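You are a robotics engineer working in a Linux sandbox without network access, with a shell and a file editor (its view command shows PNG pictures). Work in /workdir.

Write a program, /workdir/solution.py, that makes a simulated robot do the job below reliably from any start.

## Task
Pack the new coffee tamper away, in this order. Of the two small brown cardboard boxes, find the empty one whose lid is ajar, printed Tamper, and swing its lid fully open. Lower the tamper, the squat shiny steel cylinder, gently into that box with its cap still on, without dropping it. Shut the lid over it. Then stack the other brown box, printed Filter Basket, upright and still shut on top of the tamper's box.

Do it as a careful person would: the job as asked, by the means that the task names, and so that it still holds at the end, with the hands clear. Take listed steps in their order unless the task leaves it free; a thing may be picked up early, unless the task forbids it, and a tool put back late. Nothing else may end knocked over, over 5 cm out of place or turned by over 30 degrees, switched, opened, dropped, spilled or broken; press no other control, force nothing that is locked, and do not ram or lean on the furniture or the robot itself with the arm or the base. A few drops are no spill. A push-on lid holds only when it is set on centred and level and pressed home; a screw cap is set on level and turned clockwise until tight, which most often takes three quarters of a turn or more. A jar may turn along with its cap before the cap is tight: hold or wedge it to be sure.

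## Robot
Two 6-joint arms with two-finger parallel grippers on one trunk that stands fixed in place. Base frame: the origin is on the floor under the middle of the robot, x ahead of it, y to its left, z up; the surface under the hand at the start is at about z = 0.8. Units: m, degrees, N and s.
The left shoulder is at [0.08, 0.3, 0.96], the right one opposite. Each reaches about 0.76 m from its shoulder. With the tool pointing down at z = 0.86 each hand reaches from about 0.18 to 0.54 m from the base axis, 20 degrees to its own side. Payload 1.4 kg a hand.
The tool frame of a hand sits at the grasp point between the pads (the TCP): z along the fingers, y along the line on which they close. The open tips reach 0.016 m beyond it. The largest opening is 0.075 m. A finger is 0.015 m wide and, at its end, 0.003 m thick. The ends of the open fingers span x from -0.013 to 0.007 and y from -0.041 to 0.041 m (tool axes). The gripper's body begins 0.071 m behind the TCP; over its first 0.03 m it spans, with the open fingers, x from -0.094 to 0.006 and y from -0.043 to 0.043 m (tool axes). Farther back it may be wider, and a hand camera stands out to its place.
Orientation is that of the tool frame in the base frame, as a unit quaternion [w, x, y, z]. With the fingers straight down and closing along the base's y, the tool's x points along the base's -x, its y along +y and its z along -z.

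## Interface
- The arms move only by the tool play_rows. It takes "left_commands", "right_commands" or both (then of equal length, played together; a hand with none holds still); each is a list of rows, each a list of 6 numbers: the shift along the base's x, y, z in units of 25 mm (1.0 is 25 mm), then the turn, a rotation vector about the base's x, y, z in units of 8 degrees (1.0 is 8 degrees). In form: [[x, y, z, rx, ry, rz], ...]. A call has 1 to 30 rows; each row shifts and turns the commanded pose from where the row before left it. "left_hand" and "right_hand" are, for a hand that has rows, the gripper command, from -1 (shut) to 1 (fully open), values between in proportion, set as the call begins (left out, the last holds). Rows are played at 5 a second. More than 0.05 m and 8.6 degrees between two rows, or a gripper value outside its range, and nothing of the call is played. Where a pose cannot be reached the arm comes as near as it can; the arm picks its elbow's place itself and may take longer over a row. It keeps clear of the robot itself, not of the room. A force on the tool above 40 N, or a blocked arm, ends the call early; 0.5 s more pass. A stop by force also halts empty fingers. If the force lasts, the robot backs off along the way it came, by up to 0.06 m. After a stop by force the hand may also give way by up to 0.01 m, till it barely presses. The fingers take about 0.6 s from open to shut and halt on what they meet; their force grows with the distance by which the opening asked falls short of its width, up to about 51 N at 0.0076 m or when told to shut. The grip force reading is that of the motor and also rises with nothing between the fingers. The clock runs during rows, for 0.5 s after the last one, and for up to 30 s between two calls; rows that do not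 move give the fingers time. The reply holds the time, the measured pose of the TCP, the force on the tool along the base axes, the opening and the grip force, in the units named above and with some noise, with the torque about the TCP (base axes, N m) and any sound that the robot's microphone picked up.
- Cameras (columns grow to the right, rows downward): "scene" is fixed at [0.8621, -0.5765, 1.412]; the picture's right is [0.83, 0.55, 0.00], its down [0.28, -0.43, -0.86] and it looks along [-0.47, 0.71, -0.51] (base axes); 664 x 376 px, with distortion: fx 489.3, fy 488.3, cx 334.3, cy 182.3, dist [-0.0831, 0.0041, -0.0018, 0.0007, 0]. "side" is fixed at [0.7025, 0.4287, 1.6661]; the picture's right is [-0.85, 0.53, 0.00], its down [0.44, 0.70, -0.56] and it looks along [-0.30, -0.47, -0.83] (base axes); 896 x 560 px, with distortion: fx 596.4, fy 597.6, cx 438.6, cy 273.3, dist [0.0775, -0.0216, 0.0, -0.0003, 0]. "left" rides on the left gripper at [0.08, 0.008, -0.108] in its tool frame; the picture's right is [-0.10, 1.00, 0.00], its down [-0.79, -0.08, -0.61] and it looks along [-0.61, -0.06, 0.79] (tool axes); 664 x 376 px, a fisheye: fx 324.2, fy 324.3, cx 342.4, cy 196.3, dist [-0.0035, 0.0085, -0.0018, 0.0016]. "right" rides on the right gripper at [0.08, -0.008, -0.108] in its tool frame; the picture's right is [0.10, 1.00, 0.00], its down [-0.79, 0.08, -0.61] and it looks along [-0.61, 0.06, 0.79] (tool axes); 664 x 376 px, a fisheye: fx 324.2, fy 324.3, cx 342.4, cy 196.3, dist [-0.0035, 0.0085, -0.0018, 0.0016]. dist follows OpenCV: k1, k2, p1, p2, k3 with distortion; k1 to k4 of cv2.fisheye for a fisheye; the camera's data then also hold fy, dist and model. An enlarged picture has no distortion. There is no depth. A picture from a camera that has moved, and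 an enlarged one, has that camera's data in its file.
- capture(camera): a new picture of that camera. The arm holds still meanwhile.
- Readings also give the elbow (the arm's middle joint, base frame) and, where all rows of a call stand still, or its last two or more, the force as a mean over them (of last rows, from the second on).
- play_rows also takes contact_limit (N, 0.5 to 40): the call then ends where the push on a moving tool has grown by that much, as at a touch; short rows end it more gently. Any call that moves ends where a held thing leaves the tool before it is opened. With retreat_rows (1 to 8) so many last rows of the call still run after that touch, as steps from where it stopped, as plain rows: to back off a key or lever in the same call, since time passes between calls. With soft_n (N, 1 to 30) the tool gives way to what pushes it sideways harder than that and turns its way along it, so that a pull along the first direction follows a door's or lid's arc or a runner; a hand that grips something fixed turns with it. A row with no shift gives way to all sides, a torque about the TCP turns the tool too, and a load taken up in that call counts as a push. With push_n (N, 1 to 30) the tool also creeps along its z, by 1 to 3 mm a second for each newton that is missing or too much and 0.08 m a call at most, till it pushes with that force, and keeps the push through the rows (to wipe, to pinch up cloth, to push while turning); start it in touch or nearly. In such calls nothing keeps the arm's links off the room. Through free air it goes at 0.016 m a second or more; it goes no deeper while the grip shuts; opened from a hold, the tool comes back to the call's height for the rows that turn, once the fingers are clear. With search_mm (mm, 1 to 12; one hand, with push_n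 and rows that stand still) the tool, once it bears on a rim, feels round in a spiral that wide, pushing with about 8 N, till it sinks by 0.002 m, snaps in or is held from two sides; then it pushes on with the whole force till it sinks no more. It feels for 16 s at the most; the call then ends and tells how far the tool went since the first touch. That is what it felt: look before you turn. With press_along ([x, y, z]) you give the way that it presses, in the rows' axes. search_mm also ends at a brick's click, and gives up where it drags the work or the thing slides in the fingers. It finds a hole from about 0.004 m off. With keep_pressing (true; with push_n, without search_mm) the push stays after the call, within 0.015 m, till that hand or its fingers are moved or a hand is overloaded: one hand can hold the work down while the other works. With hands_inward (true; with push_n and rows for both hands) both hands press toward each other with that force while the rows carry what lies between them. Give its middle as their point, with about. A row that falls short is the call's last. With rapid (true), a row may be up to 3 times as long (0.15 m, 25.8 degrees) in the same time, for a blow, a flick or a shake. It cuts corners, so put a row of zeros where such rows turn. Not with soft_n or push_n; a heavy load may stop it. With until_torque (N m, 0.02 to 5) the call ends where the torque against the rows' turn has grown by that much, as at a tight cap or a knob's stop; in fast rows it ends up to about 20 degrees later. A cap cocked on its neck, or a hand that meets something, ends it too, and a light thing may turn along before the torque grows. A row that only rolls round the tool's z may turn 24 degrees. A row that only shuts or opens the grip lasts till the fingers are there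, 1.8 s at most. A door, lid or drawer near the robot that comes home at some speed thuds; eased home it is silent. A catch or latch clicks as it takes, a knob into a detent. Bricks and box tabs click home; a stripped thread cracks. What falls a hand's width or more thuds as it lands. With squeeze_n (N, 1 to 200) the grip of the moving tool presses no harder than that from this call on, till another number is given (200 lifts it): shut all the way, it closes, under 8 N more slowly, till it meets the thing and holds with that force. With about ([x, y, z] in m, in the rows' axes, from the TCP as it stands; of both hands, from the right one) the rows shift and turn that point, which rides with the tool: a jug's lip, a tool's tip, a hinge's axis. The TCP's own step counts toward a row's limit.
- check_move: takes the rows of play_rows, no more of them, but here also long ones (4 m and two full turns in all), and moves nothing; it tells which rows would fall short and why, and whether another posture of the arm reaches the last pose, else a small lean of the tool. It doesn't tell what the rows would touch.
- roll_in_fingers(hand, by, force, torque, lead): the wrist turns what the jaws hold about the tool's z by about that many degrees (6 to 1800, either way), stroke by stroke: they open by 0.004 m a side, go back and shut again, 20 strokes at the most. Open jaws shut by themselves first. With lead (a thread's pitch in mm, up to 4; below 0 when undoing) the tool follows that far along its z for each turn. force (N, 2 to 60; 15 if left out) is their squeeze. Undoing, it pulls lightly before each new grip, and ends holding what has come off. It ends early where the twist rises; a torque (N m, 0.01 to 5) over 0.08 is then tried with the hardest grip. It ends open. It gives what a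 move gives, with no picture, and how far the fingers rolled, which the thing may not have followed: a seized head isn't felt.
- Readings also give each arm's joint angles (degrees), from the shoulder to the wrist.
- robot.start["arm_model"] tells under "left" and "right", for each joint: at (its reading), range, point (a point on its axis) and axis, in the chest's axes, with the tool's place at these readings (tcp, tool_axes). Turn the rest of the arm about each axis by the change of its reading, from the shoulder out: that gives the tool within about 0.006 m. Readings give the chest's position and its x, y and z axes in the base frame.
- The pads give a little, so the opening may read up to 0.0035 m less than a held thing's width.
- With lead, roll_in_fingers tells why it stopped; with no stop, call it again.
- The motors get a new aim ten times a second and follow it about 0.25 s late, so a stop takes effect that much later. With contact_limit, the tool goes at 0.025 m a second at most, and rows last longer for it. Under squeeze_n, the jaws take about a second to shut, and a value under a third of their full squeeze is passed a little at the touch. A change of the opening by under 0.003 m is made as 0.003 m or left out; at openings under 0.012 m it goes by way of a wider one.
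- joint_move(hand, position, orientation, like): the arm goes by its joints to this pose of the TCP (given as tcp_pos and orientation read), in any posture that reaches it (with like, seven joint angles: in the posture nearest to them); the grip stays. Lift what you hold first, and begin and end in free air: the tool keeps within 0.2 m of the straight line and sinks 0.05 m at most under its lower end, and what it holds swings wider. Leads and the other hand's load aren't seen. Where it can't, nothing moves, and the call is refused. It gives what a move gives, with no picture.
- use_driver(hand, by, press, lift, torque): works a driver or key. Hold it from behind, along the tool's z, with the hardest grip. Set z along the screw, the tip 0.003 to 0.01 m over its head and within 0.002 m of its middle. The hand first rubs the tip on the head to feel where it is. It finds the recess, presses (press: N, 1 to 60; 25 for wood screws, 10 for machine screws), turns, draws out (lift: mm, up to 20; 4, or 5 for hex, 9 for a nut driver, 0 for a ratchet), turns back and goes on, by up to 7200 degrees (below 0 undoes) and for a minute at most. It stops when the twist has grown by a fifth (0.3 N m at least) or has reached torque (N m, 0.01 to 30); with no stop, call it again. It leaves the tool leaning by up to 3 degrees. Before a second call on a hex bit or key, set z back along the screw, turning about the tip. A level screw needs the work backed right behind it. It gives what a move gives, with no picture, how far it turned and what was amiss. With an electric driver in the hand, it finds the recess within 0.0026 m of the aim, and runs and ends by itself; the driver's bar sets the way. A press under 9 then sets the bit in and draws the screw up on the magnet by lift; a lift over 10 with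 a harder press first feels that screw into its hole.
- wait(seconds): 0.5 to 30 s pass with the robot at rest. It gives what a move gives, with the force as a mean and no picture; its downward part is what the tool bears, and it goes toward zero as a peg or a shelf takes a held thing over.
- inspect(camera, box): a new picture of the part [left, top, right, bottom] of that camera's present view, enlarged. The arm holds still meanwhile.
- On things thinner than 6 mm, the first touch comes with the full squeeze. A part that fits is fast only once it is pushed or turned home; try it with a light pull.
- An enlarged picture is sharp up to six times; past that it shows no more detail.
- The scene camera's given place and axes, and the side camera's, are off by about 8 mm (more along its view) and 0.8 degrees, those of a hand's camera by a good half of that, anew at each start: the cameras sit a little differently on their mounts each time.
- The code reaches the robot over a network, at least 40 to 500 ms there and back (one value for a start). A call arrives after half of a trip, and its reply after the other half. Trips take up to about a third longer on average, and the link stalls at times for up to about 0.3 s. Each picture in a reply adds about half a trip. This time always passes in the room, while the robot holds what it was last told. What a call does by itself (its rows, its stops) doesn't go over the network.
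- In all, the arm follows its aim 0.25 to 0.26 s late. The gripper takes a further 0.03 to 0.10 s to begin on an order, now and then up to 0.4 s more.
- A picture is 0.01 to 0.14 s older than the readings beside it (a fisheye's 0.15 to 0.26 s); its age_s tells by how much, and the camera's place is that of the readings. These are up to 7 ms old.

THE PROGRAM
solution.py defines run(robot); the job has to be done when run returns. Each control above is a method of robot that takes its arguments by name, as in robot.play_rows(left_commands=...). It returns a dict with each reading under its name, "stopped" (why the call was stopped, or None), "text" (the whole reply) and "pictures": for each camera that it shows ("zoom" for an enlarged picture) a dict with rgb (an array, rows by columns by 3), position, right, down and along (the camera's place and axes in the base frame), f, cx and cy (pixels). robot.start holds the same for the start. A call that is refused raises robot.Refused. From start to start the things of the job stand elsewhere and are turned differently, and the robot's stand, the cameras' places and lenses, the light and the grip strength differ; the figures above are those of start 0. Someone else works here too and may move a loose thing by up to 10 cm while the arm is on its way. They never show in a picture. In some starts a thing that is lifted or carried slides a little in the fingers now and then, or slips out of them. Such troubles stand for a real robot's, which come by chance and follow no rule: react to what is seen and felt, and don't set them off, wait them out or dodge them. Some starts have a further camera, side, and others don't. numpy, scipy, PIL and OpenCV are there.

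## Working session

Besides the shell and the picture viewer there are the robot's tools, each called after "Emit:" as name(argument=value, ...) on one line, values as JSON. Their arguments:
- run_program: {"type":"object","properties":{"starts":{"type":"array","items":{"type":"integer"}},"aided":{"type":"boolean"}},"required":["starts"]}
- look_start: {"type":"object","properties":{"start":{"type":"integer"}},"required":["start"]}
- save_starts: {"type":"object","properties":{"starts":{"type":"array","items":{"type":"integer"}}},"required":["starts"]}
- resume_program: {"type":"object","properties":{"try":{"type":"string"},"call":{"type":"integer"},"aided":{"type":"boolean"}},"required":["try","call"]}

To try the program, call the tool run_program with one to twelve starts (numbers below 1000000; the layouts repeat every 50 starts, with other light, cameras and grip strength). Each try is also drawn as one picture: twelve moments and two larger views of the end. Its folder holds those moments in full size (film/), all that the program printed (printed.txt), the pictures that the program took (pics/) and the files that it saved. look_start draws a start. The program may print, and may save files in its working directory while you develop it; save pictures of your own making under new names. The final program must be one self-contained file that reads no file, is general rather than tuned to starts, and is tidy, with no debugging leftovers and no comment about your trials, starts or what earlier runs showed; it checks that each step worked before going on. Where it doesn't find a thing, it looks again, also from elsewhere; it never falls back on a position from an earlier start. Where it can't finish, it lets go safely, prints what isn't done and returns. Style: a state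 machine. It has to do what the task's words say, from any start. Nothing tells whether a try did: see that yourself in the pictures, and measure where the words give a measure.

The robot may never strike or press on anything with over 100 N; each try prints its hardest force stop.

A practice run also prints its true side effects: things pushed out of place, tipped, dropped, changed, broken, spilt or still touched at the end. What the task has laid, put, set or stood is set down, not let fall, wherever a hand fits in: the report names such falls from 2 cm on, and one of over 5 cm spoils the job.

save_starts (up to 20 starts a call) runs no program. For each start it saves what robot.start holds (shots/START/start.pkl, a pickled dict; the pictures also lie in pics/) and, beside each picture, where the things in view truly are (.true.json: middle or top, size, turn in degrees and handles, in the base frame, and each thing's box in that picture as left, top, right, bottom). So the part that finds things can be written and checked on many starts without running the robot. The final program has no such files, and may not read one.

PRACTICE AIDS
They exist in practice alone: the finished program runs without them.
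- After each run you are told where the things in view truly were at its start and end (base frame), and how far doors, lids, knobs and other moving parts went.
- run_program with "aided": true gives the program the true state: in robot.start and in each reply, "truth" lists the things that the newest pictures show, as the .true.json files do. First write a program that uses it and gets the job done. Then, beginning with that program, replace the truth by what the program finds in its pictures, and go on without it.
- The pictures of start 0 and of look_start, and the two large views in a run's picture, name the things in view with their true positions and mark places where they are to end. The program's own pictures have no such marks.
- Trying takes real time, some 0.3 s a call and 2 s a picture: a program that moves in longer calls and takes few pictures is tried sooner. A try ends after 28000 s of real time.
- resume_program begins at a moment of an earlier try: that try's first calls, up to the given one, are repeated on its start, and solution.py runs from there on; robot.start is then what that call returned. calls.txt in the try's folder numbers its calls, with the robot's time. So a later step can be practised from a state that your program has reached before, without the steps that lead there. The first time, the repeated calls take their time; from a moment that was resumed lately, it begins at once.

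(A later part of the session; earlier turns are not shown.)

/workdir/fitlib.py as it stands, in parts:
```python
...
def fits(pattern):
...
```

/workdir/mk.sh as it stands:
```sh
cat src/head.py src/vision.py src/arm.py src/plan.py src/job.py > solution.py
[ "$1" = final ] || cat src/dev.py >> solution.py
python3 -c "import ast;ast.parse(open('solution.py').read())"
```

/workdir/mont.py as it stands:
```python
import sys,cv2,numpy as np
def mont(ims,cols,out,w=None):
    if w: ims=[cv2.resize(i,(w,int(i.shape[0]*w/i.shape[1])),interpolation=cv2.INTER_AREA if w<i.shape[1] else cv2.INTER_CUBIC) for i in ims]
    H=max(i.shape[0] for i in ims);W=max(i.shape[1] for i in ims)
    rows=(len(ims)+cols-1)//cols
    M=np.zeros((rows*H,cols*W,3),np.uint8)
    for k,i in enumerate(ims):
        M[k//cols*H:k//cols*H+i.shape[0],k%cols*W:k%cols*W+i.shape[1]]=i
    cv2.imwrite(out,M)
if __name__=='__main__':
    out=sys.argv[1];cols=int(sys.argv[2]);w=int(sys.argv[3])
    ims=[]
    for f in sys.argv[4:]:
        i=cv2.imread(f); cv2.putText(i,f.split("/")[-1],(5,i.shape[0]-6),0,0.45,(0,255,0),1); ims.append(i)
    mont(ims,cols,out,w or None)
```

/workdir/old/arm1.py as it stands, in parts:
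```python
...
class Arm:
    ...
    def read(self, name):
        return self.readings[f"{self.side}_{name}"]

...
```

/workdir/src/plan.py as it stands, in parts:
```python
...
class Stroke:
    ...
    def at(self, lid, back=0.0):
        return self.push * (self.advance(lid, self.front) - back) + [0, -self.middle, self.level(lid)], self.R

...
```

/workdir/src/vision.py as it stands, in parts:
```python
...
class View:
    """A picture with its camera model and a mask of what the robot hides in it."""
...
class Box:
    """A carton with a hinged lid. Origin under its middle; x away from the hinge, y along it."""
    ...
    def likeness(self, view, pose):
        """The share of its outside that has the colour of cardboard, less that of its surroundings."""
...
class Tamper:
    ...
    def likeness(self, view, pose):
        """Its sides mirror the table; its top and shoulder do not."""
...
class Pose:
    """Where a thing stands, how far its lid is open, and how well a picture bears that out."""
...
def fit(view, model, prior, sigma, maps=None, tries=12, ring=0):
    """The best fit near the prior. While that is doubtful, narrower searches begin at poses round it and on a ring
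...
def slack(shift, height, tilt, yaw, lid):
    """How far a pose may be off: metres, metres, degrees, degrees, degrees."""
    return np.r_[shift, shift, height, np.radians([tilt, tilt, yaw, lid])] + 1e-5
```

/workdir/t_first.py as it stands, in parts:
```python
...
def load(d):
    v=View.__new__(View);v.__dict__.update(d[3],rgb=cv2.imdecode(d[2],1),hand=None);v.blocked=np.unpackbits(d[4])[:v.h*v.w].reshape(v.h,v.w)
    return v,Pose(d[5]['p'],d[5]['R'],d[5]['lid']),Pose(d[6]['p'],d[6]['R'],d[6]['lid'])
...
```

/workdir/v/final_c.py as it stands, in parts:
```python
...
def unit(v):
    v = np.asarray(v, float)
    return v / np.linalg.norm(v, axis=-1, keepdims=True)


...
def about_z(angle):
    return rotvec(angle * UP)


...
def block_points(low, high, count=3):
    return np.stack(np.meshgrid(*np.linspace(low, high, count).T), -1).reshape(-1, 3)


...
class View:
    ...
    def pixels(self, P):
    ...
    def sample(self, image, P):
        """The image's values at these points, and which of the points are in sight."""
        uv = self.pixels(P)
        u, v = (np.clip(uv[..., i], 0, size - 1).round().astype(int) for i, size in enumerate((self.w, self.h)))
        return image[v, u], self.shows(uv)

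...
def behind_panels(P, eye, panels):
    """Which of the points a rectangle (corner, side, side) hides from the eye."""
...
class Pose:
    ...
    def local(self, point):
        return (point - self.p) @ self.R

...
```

```bash
cd /workdir; cat off.py; cat > t_low.py <<'E'
import glob,re,collections
rows=[]
for f in sorted(glob.glob('runs/0[23]*_start*/out.txt')):
    if int(f[5:8])<27: continue
    st=None;k=0;plan=''
    for l in open(f):
        if l.startswith('=='): st=l.split()[1];k=0
        elif l.startswith('  plan'): plan=l.strip()[:60]
        else:
            m=re.match(r'  f(\d+) #(\d+) fit (tamper box|basket box|tamper) .* m([\d.]+) s([\d.]+) l([\d.]+) v([\d.]+)',l)
            if m and st in('OPEN_LID','SHUT_LID','PICK'):
                rows.append((float(m[4]),st,k,m[3],m[5],m[6],m[7],f[5:-8],plan)); k+=1
for st in('OPEN_LID','SHUT_LID','PICK'):
    r=sorted(x for x in rows if x[1]==st and x[2]<=2)
    import numpy as np
    print(st,len(r),np.percentile([x[0] for x in r],[1,5,25,50]).round(2))
    for x in r[:10]: print('  ',x)
E
python t_low.py
```

```text
import pickle,sys,glob,time
from devlib import *;from tab import truth
for f in('head','vision','arm','plan'):exec(open(f'src/{f}.py').read())
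def setup(s):
    st=pickle.load(open(f'shots/{s}/start.pkl','rb'));T=truth(s)
    arms=[Arm(None,x,dict(st)) for x in('left','right')]
    box=Thing('tamper box',Box(.066,.068,.068))
    tm=Thing('coffee tamper',Tamper(),.049,50,5.5,((.032,.003,0),(.054,-.003,.3),(.058,-.004,5)))
    bb=Thing('basket box',Box(.068,.068,.064,True),.068,12,.5,((.034,.002,0),(.046,.002,.3),(.046,-.016,1),(.05,-.021,4)))
    for t in(box,tm,bb):t.pose=truth_pose(globals(),T,t.name)
    tb=Table([box,tm,bb]);vs=[View(st['pictures'][c]) for c in CAMS]
    for v in vs:
        for a in arms:a.mask(v)
        tb.carve(v)
    return st,arms,tb,box,tm,bb,vs
CAMS=('scene','side')
OPEN_LID 206 [0.21 0.68 0.73 0.77]
   (0.1, 'OPEN_LID', 2, 'tamper box', '0.24', '0.18', '0.77', '034_start158', "plan ('left', 'tilt 70', 'over -7', 0.075)")
   (0.12, 'OPEN_LID', 1, 'tamper box', '0.18', '0.28', '0.86', '030_start244', "plan ('left', 'tilt 32', 'over -12', 0.075)")
   (0.2, 'OPEN_LID', 2, 'tamper box', '0.23', '0.37', '0.95', '027_start72', "plan ('right', 'tilt 30', 'over -13', 0.0)")
   (0.31, 'OPEN_LID', 2, 'tamper box', '0.31', '0.44', '0.93', '029_start244', "plan ('left', 'tilt 32', 'over -12', 0.075)")
   (0.66, 'OPEN_LID', 1, 'tamper box', '0.66', '0.75', '1.00', '030_start246', "plan ('right', 'tilt 22', 'over -14', 0.075)")
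   (0.66, 'OPEN_LID', 2, 'tamper box', '0.66', '0.77', '0.70', '029_start244', "plan ('left', 'tilt 54', 'over -9', 0.075)")
   (0.67, 'OPEN_LID', 0, 'tamper box', '0.67', '0.71', '1.00', '030_start246', "plan ('right', 'tilt 22', 'over -12', 0.075)")
   (0.67, 'OPEN_LID', 1, 'tamper box', '0.67', '0.64', '0.80', '027_start18', "plan ('left', 'tilt 70', 'over -11', 0.075)")
   (0.67, 'OPEN_LID', 1, 'tamper box', '0.67', '0.72', '1.00', '032_start155', "plan ('right', 'tilt 22', 'over -8', 0.075)")
   (0.67, 'OPEN_LID', 2, 'tamper box', '0.67', '0.67', '0.82', '027_start18', "plan ('left', 'tilt 70', 'over -11', 0.075)")
SHUT_LID 147 [0.62 0.65 0.7  0.74]
   (0.6, 'SHUT_LID', 1, 'tamper box', '0.60', '0.71', '0.90', '032_start157', "plan ('right', 'tilt 22', 'over -6', 0.075)")
   (0.62, 'SHUT_LID', 2, 'tamper box', '0.62', '0.72', '0.93', '030_start246', "plan ('right', 'tilt 30', 'over -2', 0.075)")
   (0.63, 'SHUT_LID', 1, 'tamper box', '0.63', '0.66', '0.79', '032_start151', "plan ('right', 'tilt 53', 'over 0', 0.075)")
   (0.63, 'SHUT_LID', 1, 'tamper box', '0.63', '0.73', '0.95', '030_start246', "plan ('right', 'tilt 30', 'over -2', 0.075)")
   (0.63, 'SHUT_LID', 2, 'tamper box', '0.63', '0.55', '0.91', '029_start235', "plan ('left', 'tilt 30', 'over -11', 0.0)")
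   (0.64, 'SHUT_LID', 1, 'tamper box', '0.64', '0.67', '1.00', '028_start231', "plan ('right', 'tilt 14', 'over -7', 0.075)")
   (0.65, 'SHUT_LID', 0, 'tamper box', '0.65', '0.74', '0.85', '032_start157', "plan ('right', 'tilt 22', 'over -6', 0.075)")
   (0.65, 'SHUT_LID', 2, 'tamper box', '0.65', '0.70', '0.92', '039_start433', "plan ('right', 'tilt 30', 'over -17', 0.075)")
   (0.65, 'SHUT_LID', 2, 'tamper box', '0.65', '0.73', '0.94', '029_start238', "plan ('right', 'tilt 14', 'over -7', 0.075)")
   (0.65, 'SHUT_LID', 2, 'tamper box', '0.65', '0.79', '0.91', '034_start164', "plan ('right', 'tilt 22', 'over -6', 0.075)")
PICK 530 [0.52 0.62 0.7  0.74]
   (0.4, 'PICK', 0, 'tamper', '0.40', '0.50', '0.90', '028_start230', "plan ('left', 61, (0.054, -0.003, 0.3), -21, 'cost 2.8', [0.")
   (0.41, 'PICK', 0, 'tamper', '0.41', '0.50', '1.00', '028_start230', "plan ('left', 61, (0.054, -0.003, 0.3), -21, 'cost 2.7', [0.")
   (0.44, 'PICK', 0, 'tamper', '0.44', '0.50', '1.00', '028_start230', "plan ('left', 61, (0.054, -0.003, 0.3), -21, 'cost 2.8', [0.")
   (0.45, 'PICK', 0, 'tamper', '0.45', '0.50', '1.00', '028_start230', "plan ('left', 61, (0.054, -0.003, 0.3), -21, 'cost 2.7', [0.")
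   (0.47, 'PICK', 0, 'tamper', '0.47', '0.50', '1.00', '028_start230', "plan ('left', 61, (0.054, -0.003, 0.3), -21, 'cost 2.7', [0.")
   (0.52, 'PICK', 0, 'tamper', '0.52', '0.50', '1.00', '027_start18', "plan ('left', 61, (0.054, -0.003, 0.3), -24, 'cost 4.3', [0.")
   (0.52, 'PICK', 1, 'tamper', '0.52', '0.50', '0.84', '028_start119', "plan ('left', 65, (0.054, -0.003, 0.3), -24, 'cost 4.1', [0.")
   (0.53, 'PICK', 2, 'tamper', '0.53', '0.50', '1.00', '034_start160', "plan ('left', 63, (0.054, -0.003, 0.3), -13, 'cost 2.7', [0.")
   (0.54, 'PICK', 2, 'tamper', '0.54', '0.50', '1.00', '030_start245', "plan ('left', 63, (0.054, -0.003, 0.3), -25, 'cost 2.7', [0.")
   (0.55, 'PICK', 0, 'tamper', '0.55', '0.50', '1.00', '029_start235', "plan ('left', 61, (0.054, -0.003, 0.3), -45, 'cost 3.5', [0.")
```

```bash
cd /workdir; sh mk.sh; sed -n 225,322p src/arm.py
```

```text
    def play(self, poses, start=None, load=None, opening=None, hold=1, **options):
        """Goes through the poses, one a row, taking up or giving off a load (N) in the first six."""
        poses = [self.attainable(pose) for pose in poses]
        path = np.array([self.kin.inverse(*pose)[0] for pose in [start or self.pose, *poses]])
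        (p0, R0), before, rows = self._command(path[0]), path[0], []
        loads = [self.load, self.load if load is None else load]
        for count, q in enumerate(paced(path)):
            self.load = np.interp(count, [-1, 5], loads)
            self.drag = np.clip(self.drag + (q - before) / 0.0015, -1, 1)
            p, R = self._command(q)
            row = np.r_[(p - p0) / 0.025, np.degrees(turn_between(R0, R)) / 8]
            parts = 1 + int(max(np.linalg.norm(row[:3]) / 1.9, np.linalg.norm(row[3:]) / 1.05))
            rows += [(row / parts).tolist()] * parts
            p0, R0, before, self.target = p, R, q, poses[-1]
        if opening is not None:
            options[f"{self.side}_hand"] = float(np.clip(2 * opening / MAX_OPENING - 1, -1, 1))
        size = 30 - max(hold, 1)
        for first in range(0, len(rows) or 1, size):
            commands = rows[first:first + size] + [[0.0] * 6] * hold
            reply = self.robot.play_rows(**{f"{self.side}_commands": commands}, **options)
            self.readings.update(reply)
            if reply["stopped"]:
                self.load, self.drag, self.target = 0.0, np.zeros(6), self.pose
                raise Setback(f"the {self.side} arm {reply['stopped']}")

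    def line(self, pose, speed=0.08, **options):
        self.play(straight(self.pose, pose, speed), **options)

    def trim(self):
        """A small step toward the target by as few joints as will do, as each joint that moves adds scatter."""
        target, q = self.target, self.kin.inverse(*self.pose)[0]
        p, _, points, axes = self.kin.forward(q)
        J, steps = np.cross(axes, p - points).T, []
        for used in itertools.product((0, 1), repeat=6):
            if 1 <= sum(used) <= 3:
                damped = np.vstack([J * used, 0.05 * np.eye(6)])
                step = used * np.linalg.lstsq(damped, np.r_[self.lag, np.zeros(6)], rcond=None)[0]
                scatter = used * self.SCATTER * np.where(step * self.drag < 0, 1.5, 1) + 0.2 * abs(step)
                miss = np.sum((J @ step - self.lag) ** 2) + np.sum((J * scatter) ** 2)
                steps.append((miss + np.sum((0.1 * step) ** 2), step))
        self.play([self.kin.forward(q + 0.85 * min(steps, key=lambda s: s[0])[1])[:2]], hold=2)
        self.target = target

    def reach(self, pose, speed, tolerance):
        """Goes to the pose and takes up what the joints leave of the way, till the tolerance's length of it is 1."""
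        pose = self.attainable(pose)
        if np.linalg.norm(pose[0] - self.pose[0]) > 0.005 or np.linalg.norm(turn_between(self.pose[1], pose[1])) > 0.02:
            self.line(pose, speed)
        self.target, stalls = pose, 0
        for _ in range(6):
            lag = self.lag
            if np.linalg.norm(lag @ tolerance) < 1:
                break
            if stalls > 2 or np.linalg.norm(lag) > 0.022:
                self.relax()
                raise Setback(f"something is in the way of the {self.side} hand")
            self.trim()
            left = self.lag @ unit(lag)
            stalls = stalls + 1 + (left > 0.006) if left > max(0.7 * np.linalg.norm(lag), 0.0025) else 0

    def touch_down(self, most):
        """Sinks in short steps, by this much at the most, and tells whether something bears the tool."""
        for _ in range(round(most / 0.0025)):
            z = self.pose[0][2]
            self.play(straight(self.target, raised(self.target, -0.0025), 0.006), start=self.target, hold=2)
            if z - self.pose[0][2] < 0.001 and self.lag[2] < -0.0045:
                return True
        return False

    def relax(self, load=None):
        """Stops pressing on whatever keeps the tool from its target."""
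        self.play([(self.target[0] - s * self.lag, self.target[1]) for s in eased(4)], start=self.target, load=load)

    def swing(self, pose, speed):
        """Poses from here to a pose along which every joint turns evenly, so all are within reach."""
        q0, q1 = self.kin.inverse(*self.pose)[0], self.kin.inverse(*pose)[0]
        rows = max(np.linalg.norm(pose[0] - self.pose[0]) / (0.2 * speed), abs(q1 - q0).max() / (0.7 * speed), 1)
        return [self.kin.forward(q0 + s * (q1 - q0))[:2] for s in np.r_[0, eased(math.ceil(rows))]]

    def set_fingers(self, opening, force=200):
        self.play([], opening=opening, hold=7 if opening == 0 else 4, squeeze_n=force)

    # ---- seeing

    def picture(self):
        return self.robot.capture(camera=self.side)["pictures"][self.side]

    def look(self):
        p, R = self.pose
        view = View(self.picture(), self.mount, p)
        for side in (1, -1):
            for top, bottom in zip(FINGER_SECTIONS[:, 0], FINGER_SECTIONS[1:, 0]):
                view.block(p + finger_points(self.opening, side, np.linspace(top, bottom, 3)) @ R.T)
        view.block(p + block_points([-0.094, -0.07, -0.075], [0.007, 0.07, -0.064], 6) @ R.T)
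        self.last_look = view, Pose(p, R)
        return view

    def would_show(self, thing, tool, held):
```

Emit:
run_program(starts=[616,654321], aided=true)

```text
start 616: the program ran to its end; ended at 347 s after 190 calls; force stops 0; side effects: none; picture: runs/043_start616/film.png
truly, at the start (base frame, m): tamper box lid middle [0.572, -0.117, 0.894], turned to 44.3 degrees (shut 0.0, open 150.0); coffee tamper middle [0.701, 0.008, 0.845], turned -70.0 degrees; tamper box middle [0.575, -0.112, 0.834], turned -33.0 degrees; basket box middle [0.729, 0.19, 0.832], turned -151.0 degrees; tamping mat middle [0.61, -0.38, 0.803], turned -86.0 degrees; espresso cup middle [0.575, 0.46, 0.828], turned 180.0 degrees; espresso cup middle [0.59, 0.55, 0.828], turned 110.0 degrees; milk pitcher middle [0.701, 0.435, 0.847], turned 60.0 degrees; basket box lid middle [0.731, 0.186, 0.864], turned to -0.0 degrees (shut 0.0, open 150.0); kitchen scale middle [0.63, -0.61, 0.809], turned -90.0 degrees; kitchen scale tare button middle [0.544, -0.665, 0.819], slid to -0.0 (shut 0.0, open 0.002); bubble wrap middle [0.694, 0.031, 0.803], its own corners [[0.645, 0.128, 0.809], [0.647, -0.067, 0.809], [0.753, -0.07, 0.803], [0.745, 0.129, 0.803]], 100% lying open; teaspoon middle [0.765, -0.41, 0.807], turned -10.0 degrees; tamper cap middle [0.701, 0.008, 0.818], turned -70.0 degrees; sugar bowl middle [0.79, -0.495, 0.82], turned -90.0 degrees
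truly, at the end (base frame, m): tamper box lid middle [0.575, -0.112, 0.868], turned to -0.0 degrees (shut 0.0, open 150.0); tamper box middle [0.572, -0.115, 0.834], turned -32.0 degrees; basket box middle [0.57, -0.116, 0.901], turned 146.0 degrees; espresso cup middle [0.575, 0.46, 0.828], turned 180.0 degrees; tamping mat middle [0.61, -0.38, 0.803], turned -86.0 degrees; kitchen scale tare button middle [0.544, -0.665, 0.819], slid to -0.0 (shut 0.0, open 0.002)
truly, parts that move: tamper box lid turns from 0 (shut) to 150 (open) degrees: 44.3 at the start, -0 to 150 on the way, -0 at the end; basket box lid turns from 0 (shut) to 150 (open) degrees: -0 at the start, -0 to -0 on the way, -0 at the end; kitchen scale tare button slides from 0 (shut) to 2 (open) mm: -0 at the start, -0 to -0 on the way, -0 at the end; steam wand turns from 0 (shut) to 55 (open) degrees: -0 at the start, -0 to -0 on the way, -0 at the end

start 654321: the program ran to its end; ended at 422 s after 208 calls; force stops 0; side effects: none; picture: runs/043_start654321/film.png
truly, at the start (base frame, m): tamper box lid middle [0.592, -0.213, 0.894], turned to 44.3 degrees (shut 0.0, open 150.0); coffee tamper middle [0.701, 0.008, 0.845], turned -70.0 degrees; tamper box middle [0.587, -0.212, 0.834], turned 78.0 degrees; basket box middle [0.521, 0.272, 0.832], turned 156.0 degrees; basket box lid middle [0.519, 0.268, 0.864], turned to -0.0 degrees (shut 0.0, open 150.0); tamping mat middle [0.61, -0.38, 0.803], turned -86.0 degrees; espresso cup middle [0.575, 0.46, 0.828], turned 180.0 degrees; espresso cup middle [0.59, 0.55, 0.828], turned 110.0 degrees; milk pitcher middle [0.701, 0.435, 0.847], turned 60.0 degrees; kitchen scale middle [0.63, -0.61, 0.809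], turned -90.0 degrees; kitchen scale tare button middle [0.544, -0.665, 0.819], slid to -0.0 (shut 0.0, open 0.002); bubble wrap middle [0.694, 0.031, 0.803], its own corners [[0.645, 0.128, 0.809], [0.647, -0.067, 0.809], [0.753, -0.07, 0.803], [0.745, 0.129, 0.803]], 100% lying open; teaspoon middle [0.765, -0.41, 0.807], turned -10.0 degrees; tamper cap middle [0.701, 0.008, 0.818], turned -70.0 degrees; sugar bowl middle [0.79, -0.495, 0.82], turned -90.0 degrees
truly, at the end (base frame, m): tamper box lid middle [0.589, -0.212, 0.868], turned to -0.0 degrees (shut 0.0, open 150.0); tamper box middle [0.593, -0.213, 0.834], turned 77.0 degrees; basket box middle [0.59, -0.213, 0.901], turned 77.0 degrees; espresso cup middle [0.575, 0.46, 0.828], turned 180.0 degrees; espresso cup middle [0.59, 0.55, 0.828], turned 110.0 degrees; basket box lid middle [0.586, -0.212, 0.934], turned to -0.0 degrees (shut 0.0, open 150.0); tamping mat middle [0.61, -0.38, 0.803], turned -86.0 degrees
truly, parts that move: tamper box lid turns from 0 (shut) to 150 (open) degrees: 44.3 at the start, -0 to 150 on the way, -0 at the end; basket box lid turns from 0 (shut) to 150 (open) degrees: -0 at the start, -0 to -0 on the way, -0 at the end; kitchen scale tare button slides from 0 (shut) to 2 (open) mm: -0 at the start, -0 to -0 on the way, -0 at the end; brew lever turns from 0 (shut) to 62 (open) degrees: -0 at the start, -0 to -0 on the way, -0 at the end
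```

```bash
cd /workdir; grep -v "^    #" runs/043_start616/out.txt | sed -n 1,32p | cut -c1-170; echo ......; grep -v "^    #" runs/043_start654321/out.txt | sed -n '/SHUT_LID/,/PICK/p' | cut -c1-170;  ls runs/042_start654321/pics/*.png | xargs -n1 basename | tr '\n' ' '
```

```text
== PREPARE #0
== SURVEY #6
  f0 #8 rec tamper box [780.    3.7 803.3] yaw 63.5 tilt [-0.2 -0.2] lid 45.8 m0.13 s0.34 l0.51 v1.00 ERR [204.7 115.5   3.3] y6.5 l1.5
  f1 #8 rec basket box [793.   10.8 782.4] yaw 45.2 tilt [0.8 1.5] lid 0.0 m0.19 s0.44 l0.50 v1.00 ERR [  64.8 -177.7  -17.7] y16.2 l0.0
  f2 #9 rec tamper box [721.7 185.4 804.6] yaw 119.3 tilt [1.2 1.4] lid 66.1 m0.66 s0.71 l0.59 v1.00 ERR [148.  298.9   4.5] y-27.7 l21.8
  f3 #9 rec basket box [719.9 180.1 796.7] yaw 30.1 tilt [0.1 0.2] lid 0.0 m0.85 s0.90 l0.50 v1.00 ERR [-9.  -9.7 -3.3] y1.1 l0.0
  f4 #10 rec tamper box [ 567.2 -129.   795.8] yaw 58.7 tilt [0.5 0.7] lid 45.4 m0.81 s0.87 l0.87 v1.00 ERR [ -7.3 -16.2  -4.2] y1.7 l1.1
  f5 #10 rec basket box [ 566.4 -129.8  800.4] yaw 58.9 tilt [1.3 0.8] lid 0.0 m0.72 s0.77 l0.50 v1.00 ERR [-161.3 -319.     0.4] y29.9 l0.0
  f6 #11 rec tamper [693.5  -3.5 802.7] yaw 0.0 tilt [0.5 0.4] lid 0.0 m0.79 s0.79 l0.50 v1.00 ERR [ -6.9 -11.1  -2.3] y0.0 l0.0
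== OPEN_LID #12
  plan ('left', 'tilt 62', 'over -18', 0.075)
  f7 #14 fit tamper box [ 580.8 -112.6  784.5] yaw 58.2 tilt [ 1.6 -2. ] lid 45.5 m0.77 s0.77 l0.71 v0.79 ERR [ 10.4  -6.1 -11.3] y1.2 l1.2
  plan ('left', 'tilt 62', 'over -17', 0.075)
  f8 #16 fit tamper box [ 580.  -107.9  785.8] yaw 57.7 tilt [ 1.7 -2. ] lid 45.1 m0.79 s0.79 l0.82 v0.69 ERR [  9.9  -1.7 -10.4] y0.7 l0.8
  f9 #18 fit tamper box [ 579.2 -112.6  787.8] yaw 57.8 tilt [ 1.5 -1.9] lid 45.5 m0.75 s0.75 l0.71 v0.80 ERR [  7.6  -4.9 -10.3] y0.8 l1.2
  f10 #20 fit tamper box [ 579.2 -112.5  787.7] yaw 57.8 tilt [ 1.5 -1.9] lid 45.4 m0.74 s0.74 l0.72 v0.80 ERR [  7.6  -4.8 -10.4] y0.8 l1.1
  f11 #22 fit tamper box [ 579.2 -112.9  790.5] yaw 57.6 tilt [ 0.9 -1.9] lid 44.4 m0.73 s0.73 l0.73 v0.85 ERR [ 5.8 -4.3 -9.2] y0.6 l0.1
  f12 #24 fit tamper box [ 578.8 -110.9  792.1] yaw 57.9 tilt [ 0.4 -2. ] lid 59.7 m0.79 s0.79 l0.81 v0.72 ERR [ 4.7 -3.3 -8.1] y0.9 l-0.1
  f13 #26 fit tamper box [ 578.7 -111.2  791.5] yaw 57.6 tilt [ 0.8 -2.2] lid 84.3 m0.76 s0.76 l0.74 v0.68 ERR [ 5.8 -4.7 -9. ] y0.6 l-0.8
  f14 #28 fit tamper box [ 577.8 -110.9  792.2] yaw 57.7 tilt [ 1.3 -1. ] lid 108.5 m0.73 s0.73 l0.82 v0.72 ERR [ 6.3 -0.6 -7.5] y0.7 l1.0
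  f15 #30 fit tamper box [ 575.7 -110.1  793.4] yaw 58.2 tilt [ 1.4 -1.6] lid 136.2 m0.77 s0.77 l0.77 v0.59 ERR [ 4.4 -0.1 -7.1] y0.2 l0.5
  f16 #34 fit tamper box [ 578.3 -108.6  792.4] yaw 58.4 tilt [ 1.  -1.5] lid 150.5 m0.72 s0.72 l0.79 v0.81 ERR [ 7.1  2.4 -7.2] y0.4 l0.5
== PICK #34
  spots {(0.43, 0.0): 4.7, (0.39, -0.04): 4.7, (0.39, 0.0): 4.8, (0.39, 0.04): 4.8, (0.35, 0.0): 5.0, (0.35, 0.04): 5.1, (0.35, -0.04): 5.0, (0.35, 0.08): 5.2}
  plan ('left', 63, (0.054, -0.003, 0.3), -14, 'cost 4.7', [0.43, 0.0, 0.8], 'turn', -25)
  f17 #36 fit tamper [713.2  15.4 790.5] yaw 0.1 tilt [ 0.8 -2.6] lid 0.0 m0.69 s0.69 l0.50 v0.82 ERR [ 14.2   1.4 -12.8] y0.0 l0.0
  spots {(0.43, 0.0): 5.2, (0.39, -0.04): 5.3, (0.39, 0.0): 5.3, (0.39, 0.04): 5.4, (0.35, 0.0): 5.6, (0.35, 0.04): 5.6, (0.35, -0.04): 5.6, (0.35, 0.08): 5.7}
  plan ('left', 63, (0.054, -0.003, 0.3), -24, 'cost 5.2', [0.43, 0.0, 0.8], 'turn', -15)
  f18 #38 fit tamper [708.5  10.7 789.7] yaw 0.1 tilt [ 2.7 -2.4] lid 0.0 m0.60 s0.60 l0.50 v0.85 ERR [13.1 -2.2 -9.9] y0.0 l0.0
  f19 #41 fit tamper [707.    6.2 796. ] yaw 0.1 tilt [ 2.4 -2.4] lid -0.0 m0.79 s0.79 l0.50 v0.81 ERR [ 9.4 -5.2 -8.5] y0.0 l-0.0
  f20 #46 fit tamper [707.3   6.3 796. ] yaw 0.1 tilt [ 2.2 -2.3] lid -0.0 m0.78 s0.78 l0.50 v0.80 ERR [ 9.5 -5.2 -8.7] y0.0 l-0.0
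  f21 #51 fit tamper [705.7   6.6 796.1] yaw 0.1 tilt [ 3.4 -3.3] lid 0.0 m0.75 s0.75 l0.50 v1.00 ERR [ 8.6 -5.1 -8.4] y0.0 l0.0
......
== SHUT_LID #103
  plan ('right', 'tilt 67', 'over 23', 0.075)
  f35 #105 fit tamper box [ 590.5 -211.9  805.5] yaw 166.3 tilt [ 0.7 -1.5] lid 150.9 m0.68 s0.68 l0.63 v0.82 ERR [-0.8 -2.6  2.9] y-0.7 l0.9
  f36 #108 fit tamper box [ 588.9 -208.1  805. ] yaw 167.5 tilt [ 1.4 -0.8] lid 152.4 m0.64 s0.64 l0.57 v0.79 ERR [-1.2  3.4  3.1] y0.5 l2.4
  f37 #111 fit tamper box [ 589.4 -208.4  805.6] yaw 167.6 tilt [ 1.1 -0.5] lid 153.1 m0.65 s0.65 l0.63 v0.79 ERR [-1.4  3.6  4.2] y0.6 l3.1
  f38 #113 fit tamper box [ 589.  -208.8  805.4] yaw 167.6 tilt [ 2.  -1.3] lid 150.4 m0.64 s0.64 l0.69 v0.70 ERR [-0.7  2.   3. ] y0.6 l0.4
  f39 #115 fit tamper box [ 588.9 -209.   804.5] yaw 168.5 tilt [ 1.3 -0.7] lid 127.1 m0.67 s0.67 l0.68 v0.67 ERR [-1.5  2.6  3.6] y1.5 l1.9
  f40 #117 fit tamper box [ 587.2 -207.9  802.8] yaw 167.4 tilt [ 2.1 -1.2] lid 98.4 m0.79 s0.79 l0.78 v0.65 ERR [-1.   2.3  2.4] y0.4 l0.2
  f41 #119 fit tamper box [ 588.5 -207.9  800.6] yaw 167.0 tilt [ 2.3 -1.2] lid 76.0 m0.89 s0.89 l0.80 v0.59 ERR [0.9 2.2 1.4] y-0.0 l0.2
  f42 #121 fit tamper box [ 587.3 -209.2  799.8] yaw 166.0 tilt [ 2.8 -0.7] lid 54.5 m0.79 s0.79 l0.85 v0.60 ERR [0.3 2.4 1.5] y-1.0 l1.0
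  f43 #123 fit tamper box [ 588.3 -207.9  800.4] yaw 166.4 tilt [ 3.6 -1.2] lid 27.6 m0.71 s0.71 l0.67 v0.67 ERR [1.9 2.9 3.9] y-0.6 l-0.6
  f44 #133 fit tamper box [ 591.1 -209.8  800.6] yaw 166.0 tilt [ 1.6 -2.1] lid -1.0 m0.82 s0.82 l0.72 v0.73 ERR [ 1.5 -1.2  2. ] y-1.0 l-1.0
  f45 #133 fit tamper [ 588.9 -209.4  806.2] yaw 166.0 tilt [2.5 1.2] lid 0.0 m0.55 s0.55 l0.50 v0.37 ERR [-1.   6.1  8.2] y-0.0 l0.0
SHUT_LID: the tamper still shows
== RECOVER #133
== SURVEY #137
  f46 #139 rec tamper box [ 589.7 -221.1  796.7] yaw 167.5 tilt [0.8 0.8] lid 150.4 m0.09 s0.33 l0.15 v1.00 ERR [-2.5 -7.2 -3.3] y0.5 l150.4
  f47 #140 rec basket box [519.3 267.8 793.5] yaw 66.4 tilt [0.9 1.2] lid 0.0 m0.78 s0.84 l0.50 v1.00 ERR [-0.8 -3.  -6.5] y0.4 l0.0
  f48 #141 rec tamper box [806.2  38.7 791.7] yaw 20.3 tilt [-0.8 -0.2] lid 150.0 m0.20 s0.28 l0.45 v1.00 ERR [212.3 251.5  -8.3] y33.3 l150.0
  f49 #142 rec tamper box [ 588.6 -220.4  792.1] yaw 94.4 tilt [2.  0.2] lid 144.3 m0.18 s0.30 l0.52 v1.00 ERR [-2.4 -7.2 -7.9] y17.4 l144.3
  f50 #143 rec tamper box [ 218.3 -234.9  791.4] yaw 120.5 tilt [0.8 0.6] lid 143.0 m0.05 s0.28 l0.47 v1.00 ERR [-373.9  -21.2   -8.7] y43.5 l143.0
  f51 #144 rec tamper box [249.6  -9.2 804.9] yaw -179.6 tilt [-1.5  1.4] lid 157.8 m0.19 s0.33 l0.34 v1.00 ERR [-344.9  205.3    4.9] y13.4 l157.8
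  f52 #146 rec tamper box [ 599.1 -219.9  801.6] yaw 168.0 tilt [0.1 0.1] lid -0.6 m0.60 s0.64 l0.52 v1.00 ERR [ 6.2 -6.8  1.6] y1.0 l-0.6
  f53 #147 rec tamper box [801.5  -7.9 794.9] yaw -112.4 tilt [0.5 2.3] lid 153.0 m0.09 s0.20 l0.34 v1.00 ERR [209.  207.5  -5.2] y-9.4 l153.0
  f54 #148 rec tamper box [ 600.3 -216.4  804.6] yaw -99.9 tilt [-2.1  0.9] lid 147.3 m0.39 s0.42 l0.42 v1.00 ERR [ 5.1 -2.4  4.6] y3.1 l147.3
  f55 #150 rec tamper box [ 617.1 -185.4  804.8] yaw 171.5 tilt [-0.8 -2.8] lid 150.8 m0.01 s0.39 l0.52 v0.50 ERR [21.1 17.8 18.4] y4.5 l150.8
  f56 #150 rec tamper box [840.4   9.5 783.4] yaw -37.2 tilt [-3.5 -2.7] lid 155.7 m0.14 s0.49 l0.64 v1.00 ERR [232.9 211.3 -40.3] y-24.2 l155.7
  f57 #150 rec tamper box [ 814.8 -163.6  800.9] yaw -40.1 tilt [-8.3  2.6] lid 152.5 m0.10 s0.50 l0.68 v1.00 ERR [185.2  60.8 -84.8] y-27.1 l152.5
  f58 #150 rec tamper box [ 869.8 -371.3  790.5] yaw -46.2 tilt [-6.3 -4.1] lid 162.0 m0.20 s0.56 l0.76 v0.57 ERR [ 251.4 -174.5  -30.5] y-33.2 l162.0
  f59 #150 rec tamper box [ 502.4 -487.3  802.4] yaw -88.8 tilt [-2.8 -2.7] lid 164.3 m0.36 s0.64 l0.80 v0.71 ERR [-100.3 -283.4   24.5] y14.2 l164.3
  f60 #152 rec tamper box [ 599.  -206.2  785.6] yaw 167.8 tilt [-1.3 -1. ] lid -1.0 m0.68 s0.80 l0.73 v0.93 ERR [  1.    2.8 -12.5] y0.8 l-1.0
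== PICK #153
000_left.png 000_right.png 000_scene.png 000_side.png 002_left.png 006_right.png 009_side.png 010_zoom.png 011_zoom.png 012_zoom.png 013_zoom.png 015_scene.png 020_right.png 022_right.png 026_right.png 032_right.png 034_right.png 037_right.png 039_right.png 042_right.png 044_right.png 049_right.png 053_right.png 056_right.png 061_right.png 063_right.png 067_right.png 084_right.png 086_right.png 089_right.png 093_right.png 096_right.png 098_right.png 106_right.png 115_right.png 134_right.png 136_right.png 139_right.png 142_right.png 148_right.png 150_right.png 152_right.png 155_right.png 157_right.png 159_right.png 161_right.png 163_right.png 175_right.png 181_side.png 182_zoom.png 183_zoom.png 184_zoom.png 185_zoom.png 186_zoom.png 187_zoom.png 188_scene.png 189_zoom.png 190_zoom.png 191_zoom.png 193_left.png 196_left.png 199_left.png 201_left.png 204_left.png 206_left.png 209_left.png 226_left.png 230_right.png 233_right.png 235_right.png 237_right.png 239_right.png 242_right.png 256_right.png 258_side.png 259_zoom.png 
```

```bash
cd /workdir; R=runs/043_start654321; ls runs/042_start617/pics/*.png | tail -8 | xargs -n1 basename | tr '\n' ' '; ls runs/042_start912330/pics/*.png | head -24| xargs -n1 basename | tr '\n' ' '; python mont.py v/m.png 3 450 $R/fit_044.jpg $R/fit_045.jpg runs/042_start654321/pics/175_right.png; grep -h -B1 -A0 "^== PICK" runs/0[34]*_start*/out.txt | grep "fit tamper \[" | grep -o "m0\.[0-9]* s0\.[0-9]* l0\.[0-9]* v[01]\.[0-9]*" | sort | tail -8
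```

```text
183_left.png 186_left.png 188_left.png 191_left.png 194_left.png 207_left.png 209_side.png 210_zoom.png 000_left.png 000_right.png 000_scene.png 000_side.png 002_left.png 006_right.png 009_side.png 010_zoom.png 011_zoom.png 012_zoom.png 014_zoom.png 015_scene.png 018_right.png 020_right.png 024_right.png 031_side.png 032_zoom.png 033_zoom.png 034_zoom.png 035_zoom.png 036_zoom.png 038_scene.png 041_right.png 043_right.png m0.67 s0.67 l0.50 v0.83
m0.67 s0.67 l0.50 v0.88
m0.68 s0.68 l0.50 v1.00
m0.69 s0.69 l0.50 v0.82
m0.69 s0.69 l0.50 v0.95
m0.70 s0.70 l0.50 v1.00
m0.70 s0.70 l0.50 v1.00
m0.71 s0.71 l0.50 v1.00
```

View /workdir/v/m.png

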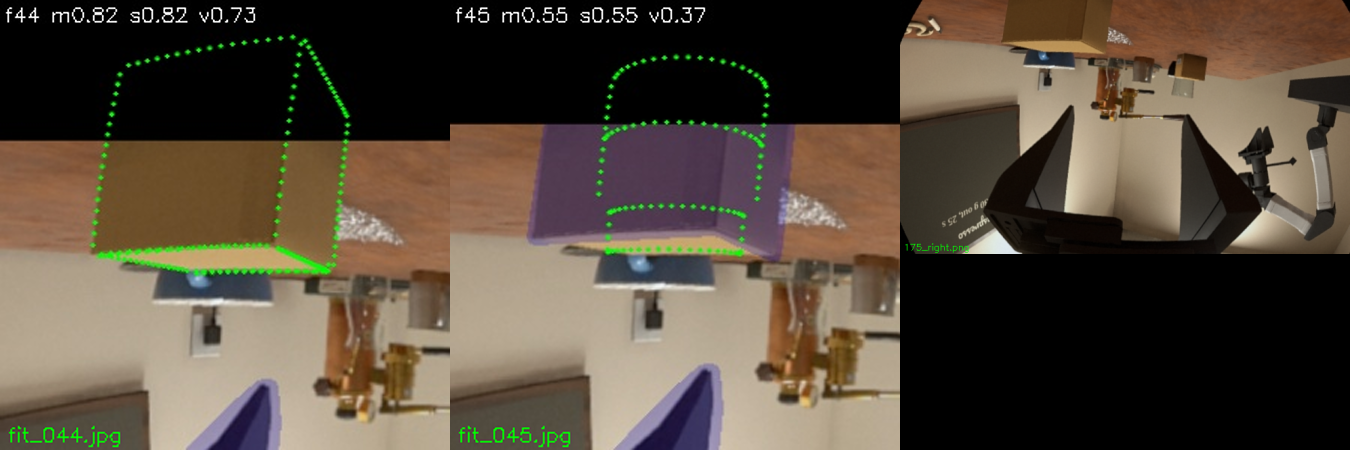

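View /workdir/runs/042_start912330/film.png

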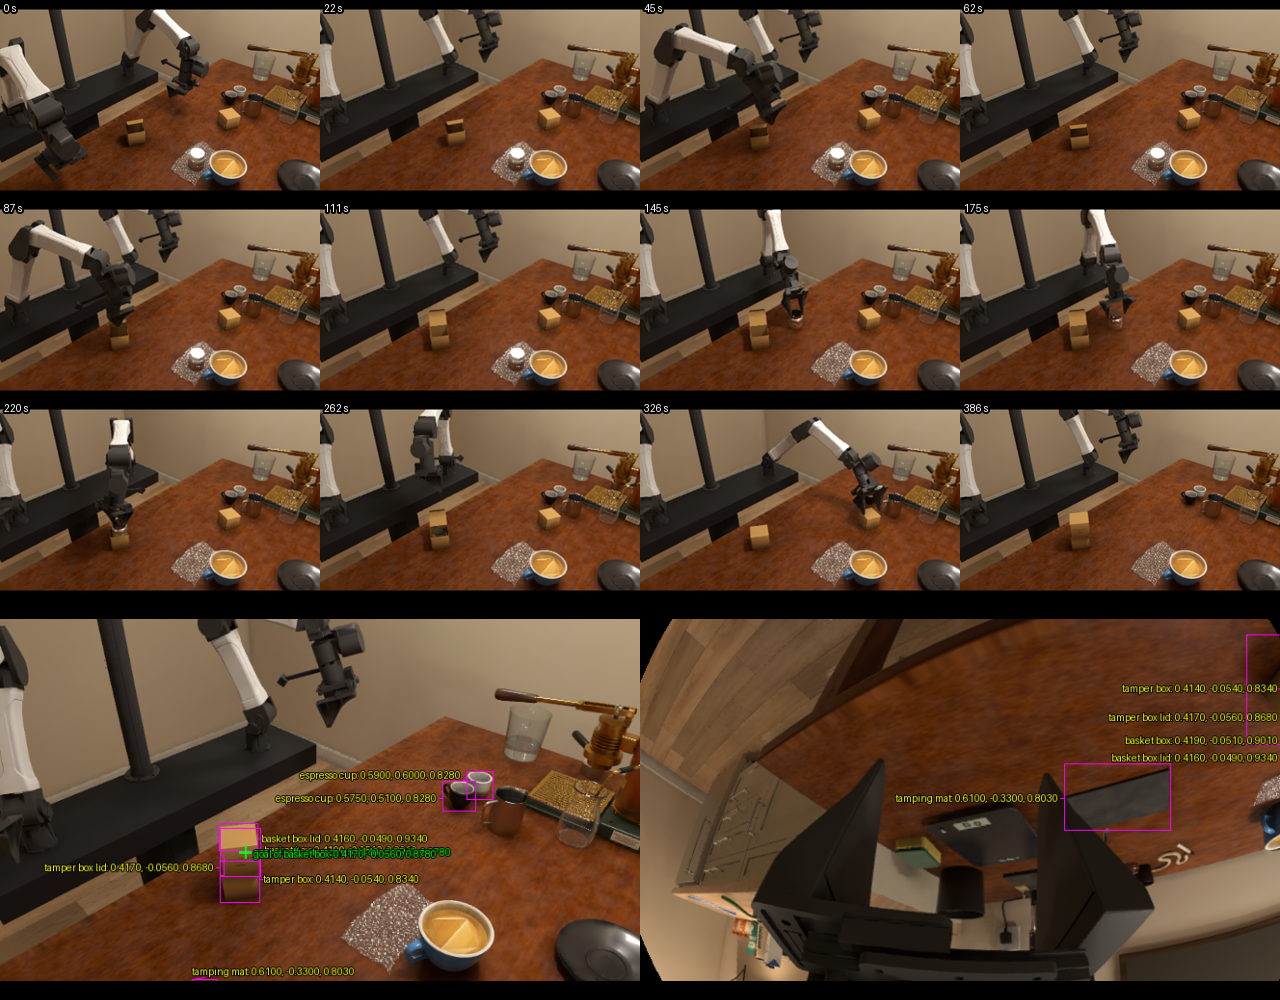

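```bash
cd /workdir; cat > t_seat.py <<'E'
import glob,re,pickle,numpy as np
pos=[];neg=[]
for f in sorted(glob.glob('runs/0[234]*_start*/out.txt')):
    if int(f[5:8])<28: continue
    try: F=pickle.load(open(f[:-7]+'fits.pkl','rb'))
    except Exception: continue
    st=None;last=None
    def flush():
        if last and st in('LOWER_IN','SHUT_LID'):
            k=int(last[1]);e=F[k];d=e['cam'][0]-(e['p']+e['R']@[0,0,.065]);el=np.degrees(np.arcsin(d@e['R'][:,2]/np.linalg.norm(d)))
            (pos if st=='LOWER_IN' else neg).append((float(last[4]),float(last[7]),round(el),f[5:-8],k))
    for l in open(f):
        if l.startswith('=='):
            if l.split()[1]!='RECOVER' or st=='SHUT_LID': flush()
            st=l.split()[1];last=None
        else:
            m=re.match(r'  f(\d+) #(\d+) fit (tamper) \[.* m([\d.]+) s([\d.]+) l([\d.]+) v([\d.]+)',l)
            if m: last=m
print(len(pos),len(neg));print('seated, lowest');[print(x) for x in sorted(pos)[:8]];print('shut, highest');[print(x) for x in sorted(neg)[::-1][:8]]
print('elev shut',np.percentile([x[2] for x in neg],[0,5,25,50]),'elev seated',np.percentile([x[2] for x in pos],[0,5,25,50]))
E
python t_seat.py; sed -n 400,424p src/vision.py
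cat > t_616.py <<'E'
exec(open('off.py').read())
import json
from PIL import Image
B=Box(.066,.068,.068)
F=pickle.load(open('runs/043_start616/fits.pkl','rb'));log,st0=pickle.load(open('runs/043_start616/log.pkl','rb'))
mount=np.array(eval(open('runs/043_start616/out.txt').read().split('mounts')[-1]))[0]/1000
for n in(18,32,46,48,62,64,67):
    pic=json.load(open('runs/042_start616/pics/%03d_left.json'%n));pic['rgb']=np.array(Image.open('runs/042_start616/pics/%03d_left.png'%n).convert('RGB'))
    v=View(pic,mount)
    pr=Pose(np.array([.5795,-.1125,.788]),about_z(np.radians(58)),np.radians(45))
    p=fit(v,B,pr,slack(.005,.004,1.5,2,3))
    pr=Pose(np.array([.5672,-.129,.80]),about_z(np.radians(58.7)),np.radians(45.4))
    q=fit(v,B,pr,slack(0.017, 0.015, 3, 6, 6),ring=12)
    for p in(p,q): print(n,(p.p*1000).round(),'m%.2f s%.2f l%.2f v%.2f like %.2f'%(p.merit,p.support,p.lid_support,p.seen,B.likeness(v,p)),end=' | ')
    print()
E
python t_616.py
```

```text
46 44
seated, lowest
(0.65, 0.5, 55, '029_start242', 40)
(0.68, 0.51, 46, '030_start246', 56)
(0.69, 0.49, 52, '029_start238', 84)
(0.69, 0.51, 53, '028_start231', 33)
(0.69, 0.52, 48, '034_start160', 42)
(0.69, 0.83, 37, '028_start119', 127)
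(0.7, 0.51, 46, '032_start156', 47)
(0.71, 0.49, 51, '029_start235', 43)
shut, highest
(0.55, 0.37, 3, '043_start654321', 45)
(0.27, 0.52, 27, '028_start229', 43)
(0.26, 0.6, 59, '030_start238', 48)
(0.26, 0.6, 58, '029_start238', 94)
(0.25, 0.56, 54, '032_start157', 50)
(0.25, 0.55, 51, '028_start225', 39)
(0.24, 0.59, 60, '028_start231', 38)
(0.24, 0.57, 50, '034_start160', 52)
elev shut [ 3.  25.3 47.  50. ] elev seated [31.   35.25 44.   48.  ]
    def __init__(self, p, R=np.eye(3), lid=0.0):
        self.p, self.R, self.lid = np.array(p, float), R, lid
        self.support = self.lid_support = self.seen = self.merit = 0.0
        self.hand = None        # where the tool was, if a hand's camera saw it
        self.change = None      # how it was moved from the pose that it stems from

    @property
    def yaw(self):
        return np.arctan2(self.R[1, 0], self.R[0, 0])

    @property
    def rank(self):
        """An open box has all the edges of a shut one and more, so a raised lid counts by how well it shows."""
        return self.merit + 0.5 * (self.lid_support - 0.5) * (self.lid > LID_RAISED)

    def at(self, local):
        return self.p + np.asarray(local) @ self.R.T

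    def local(self, point):
        return (point - self.p) @ self.R

    def tool(self, local):
        """A tool pose given in this thing's frame, in the base frame.
        A lean that stems from the hand's being askew turns the tool, but not its way there."""
        return (self if self.hand is None else self.upright()).at(local[0]), self.R @ local[1]
18 [ 580. -112.  785.] m0.76 s0.76 l0.73 v0.79 like 0.39 | 18 [ 580. -112.  785.] m0.76 s0.76 l0.73 v0.79 like 0.39 | 
32 [ 579. -112.  786.] m0.77 s0.77 l0.71 v0.79 like 0.31 | 32 [ 579. -111.  786.] m0.77 s0.77 l0.72 v0.79 like 0.31 | 
46 [ 580. -112.  785.] m0.77 s0.77 l0.80 v0.79 like 0.42 | 46 [ 580. -112.  785.] m0.78 s0.78 l0.81 v0.79 like 0.42 | 
48 [ 580. -108.  786.] m0.82 s0.82 l0.83 v0.69 like 0.28 | 48 [ 580. -108.  786.] m0.82 s0.82 l0.82 v0.69 like 0.28 | 
62 [ 579. -112.  785.] m0.79 s0.79 l0.83 v0.79 like 0.39 | 62 [ 579. -112.  785.] m0.79 s0.79 l0.82 v0.79 like 0.39 | 
64 [ 581. -109.  785.] m0.81 s0.81 l0.86 v0.69 like 0.59 | 64 [ 581. -109.  785.] m0.81 s0.81 l0.86 v0.69 like 0.59 | 
67 [ 579. -113.  788.] m0.76 s0.76 l0.74 v0.80 like 0.35 | 67 [ 579. -113.  788.] m0.77 s0.77 l0.74 v0.80 like 0.35 | 
```

```bash
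cd /workdir; cat >> t_616.py <<'E'
ims=[]
for n in(18,48):
    pic=json.load(open('runs/042_start616/pics/%03d_left.json'%n));pic['rgb']=np.array(Image.open('runs/042_start616/pics/%03d_left.png'%n).convert('RGB'))
    v=View(pic,mount);p=fit(v,B,Pose(np.array([.5795,-.1125,.788]),about_z(np.radians(58)),np.radians(45)),slack(.005,.004,1.5,2,3))
    im=(255*(v.rgb[:,:,::-1]/255.)**.7).astype(np.uint8);m=im.copy();m[v.cardboard]=(0,255,0)
    eye,panels=p.local(v.p),B.panels(p.lid);steps = block_points([0.1, 0.1, 0], [0.9, 0.9, 0], 5)[::5]
    for i,(c,u,w,nn) in enumerate(panels[:5]):
        if unit(eye-c)@nn>.1 or i==4:
            P=c+steps@np.array([u,w,nn]);P=P[~behind_panels(P,eye,panels)];ins,sh=v.sample(v.cardboard,p.at(P));print(n,i,'facing %.2f'%(unit(eye-c)@nn),sh.sum(),ins[sh].sum())
            for uv in v.pixels(p.at(P)):cv2.circle(m,tuple(uv.round().astype(int)),1,(255,0,255) if i==4 else(255,0,0),-1)
    ims+=[im[:180,280:560],m[:180,280:560]]
from mont import mont;mont(ims,2,'v/m.png',620)
E
python t_616.py | tail -7
```

```text
62 [ 579. -112.  785.] m0.79 s0.79 l0.83 v0.79 like 0.39 | 62 [ 579. -112.  785.] m0.79 s0.79 l0.82 v0.79 like 0.39 | 
64 [ 581. -109.  785.] m0.81 s0.81 l0.86 v0.69 like 0.59 | 64 [ 581. -109.  785.] m0.81 s0.81 l0.86 v0.69 like 0.59 | 
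67 [ 579. -113.  788.] m0.76 s0.76 l0.74 v0.80 like 0.35 | 67 [ 579. -113.  788.] m0.77 s0.77 l0.74 v0.80 like 0.35 | 
18 1 facing 0.80 11 10
18 4 facing -0.02 22 3
48 1 facing 0.78 3 3
48 4 facing -0.04 22 4
```

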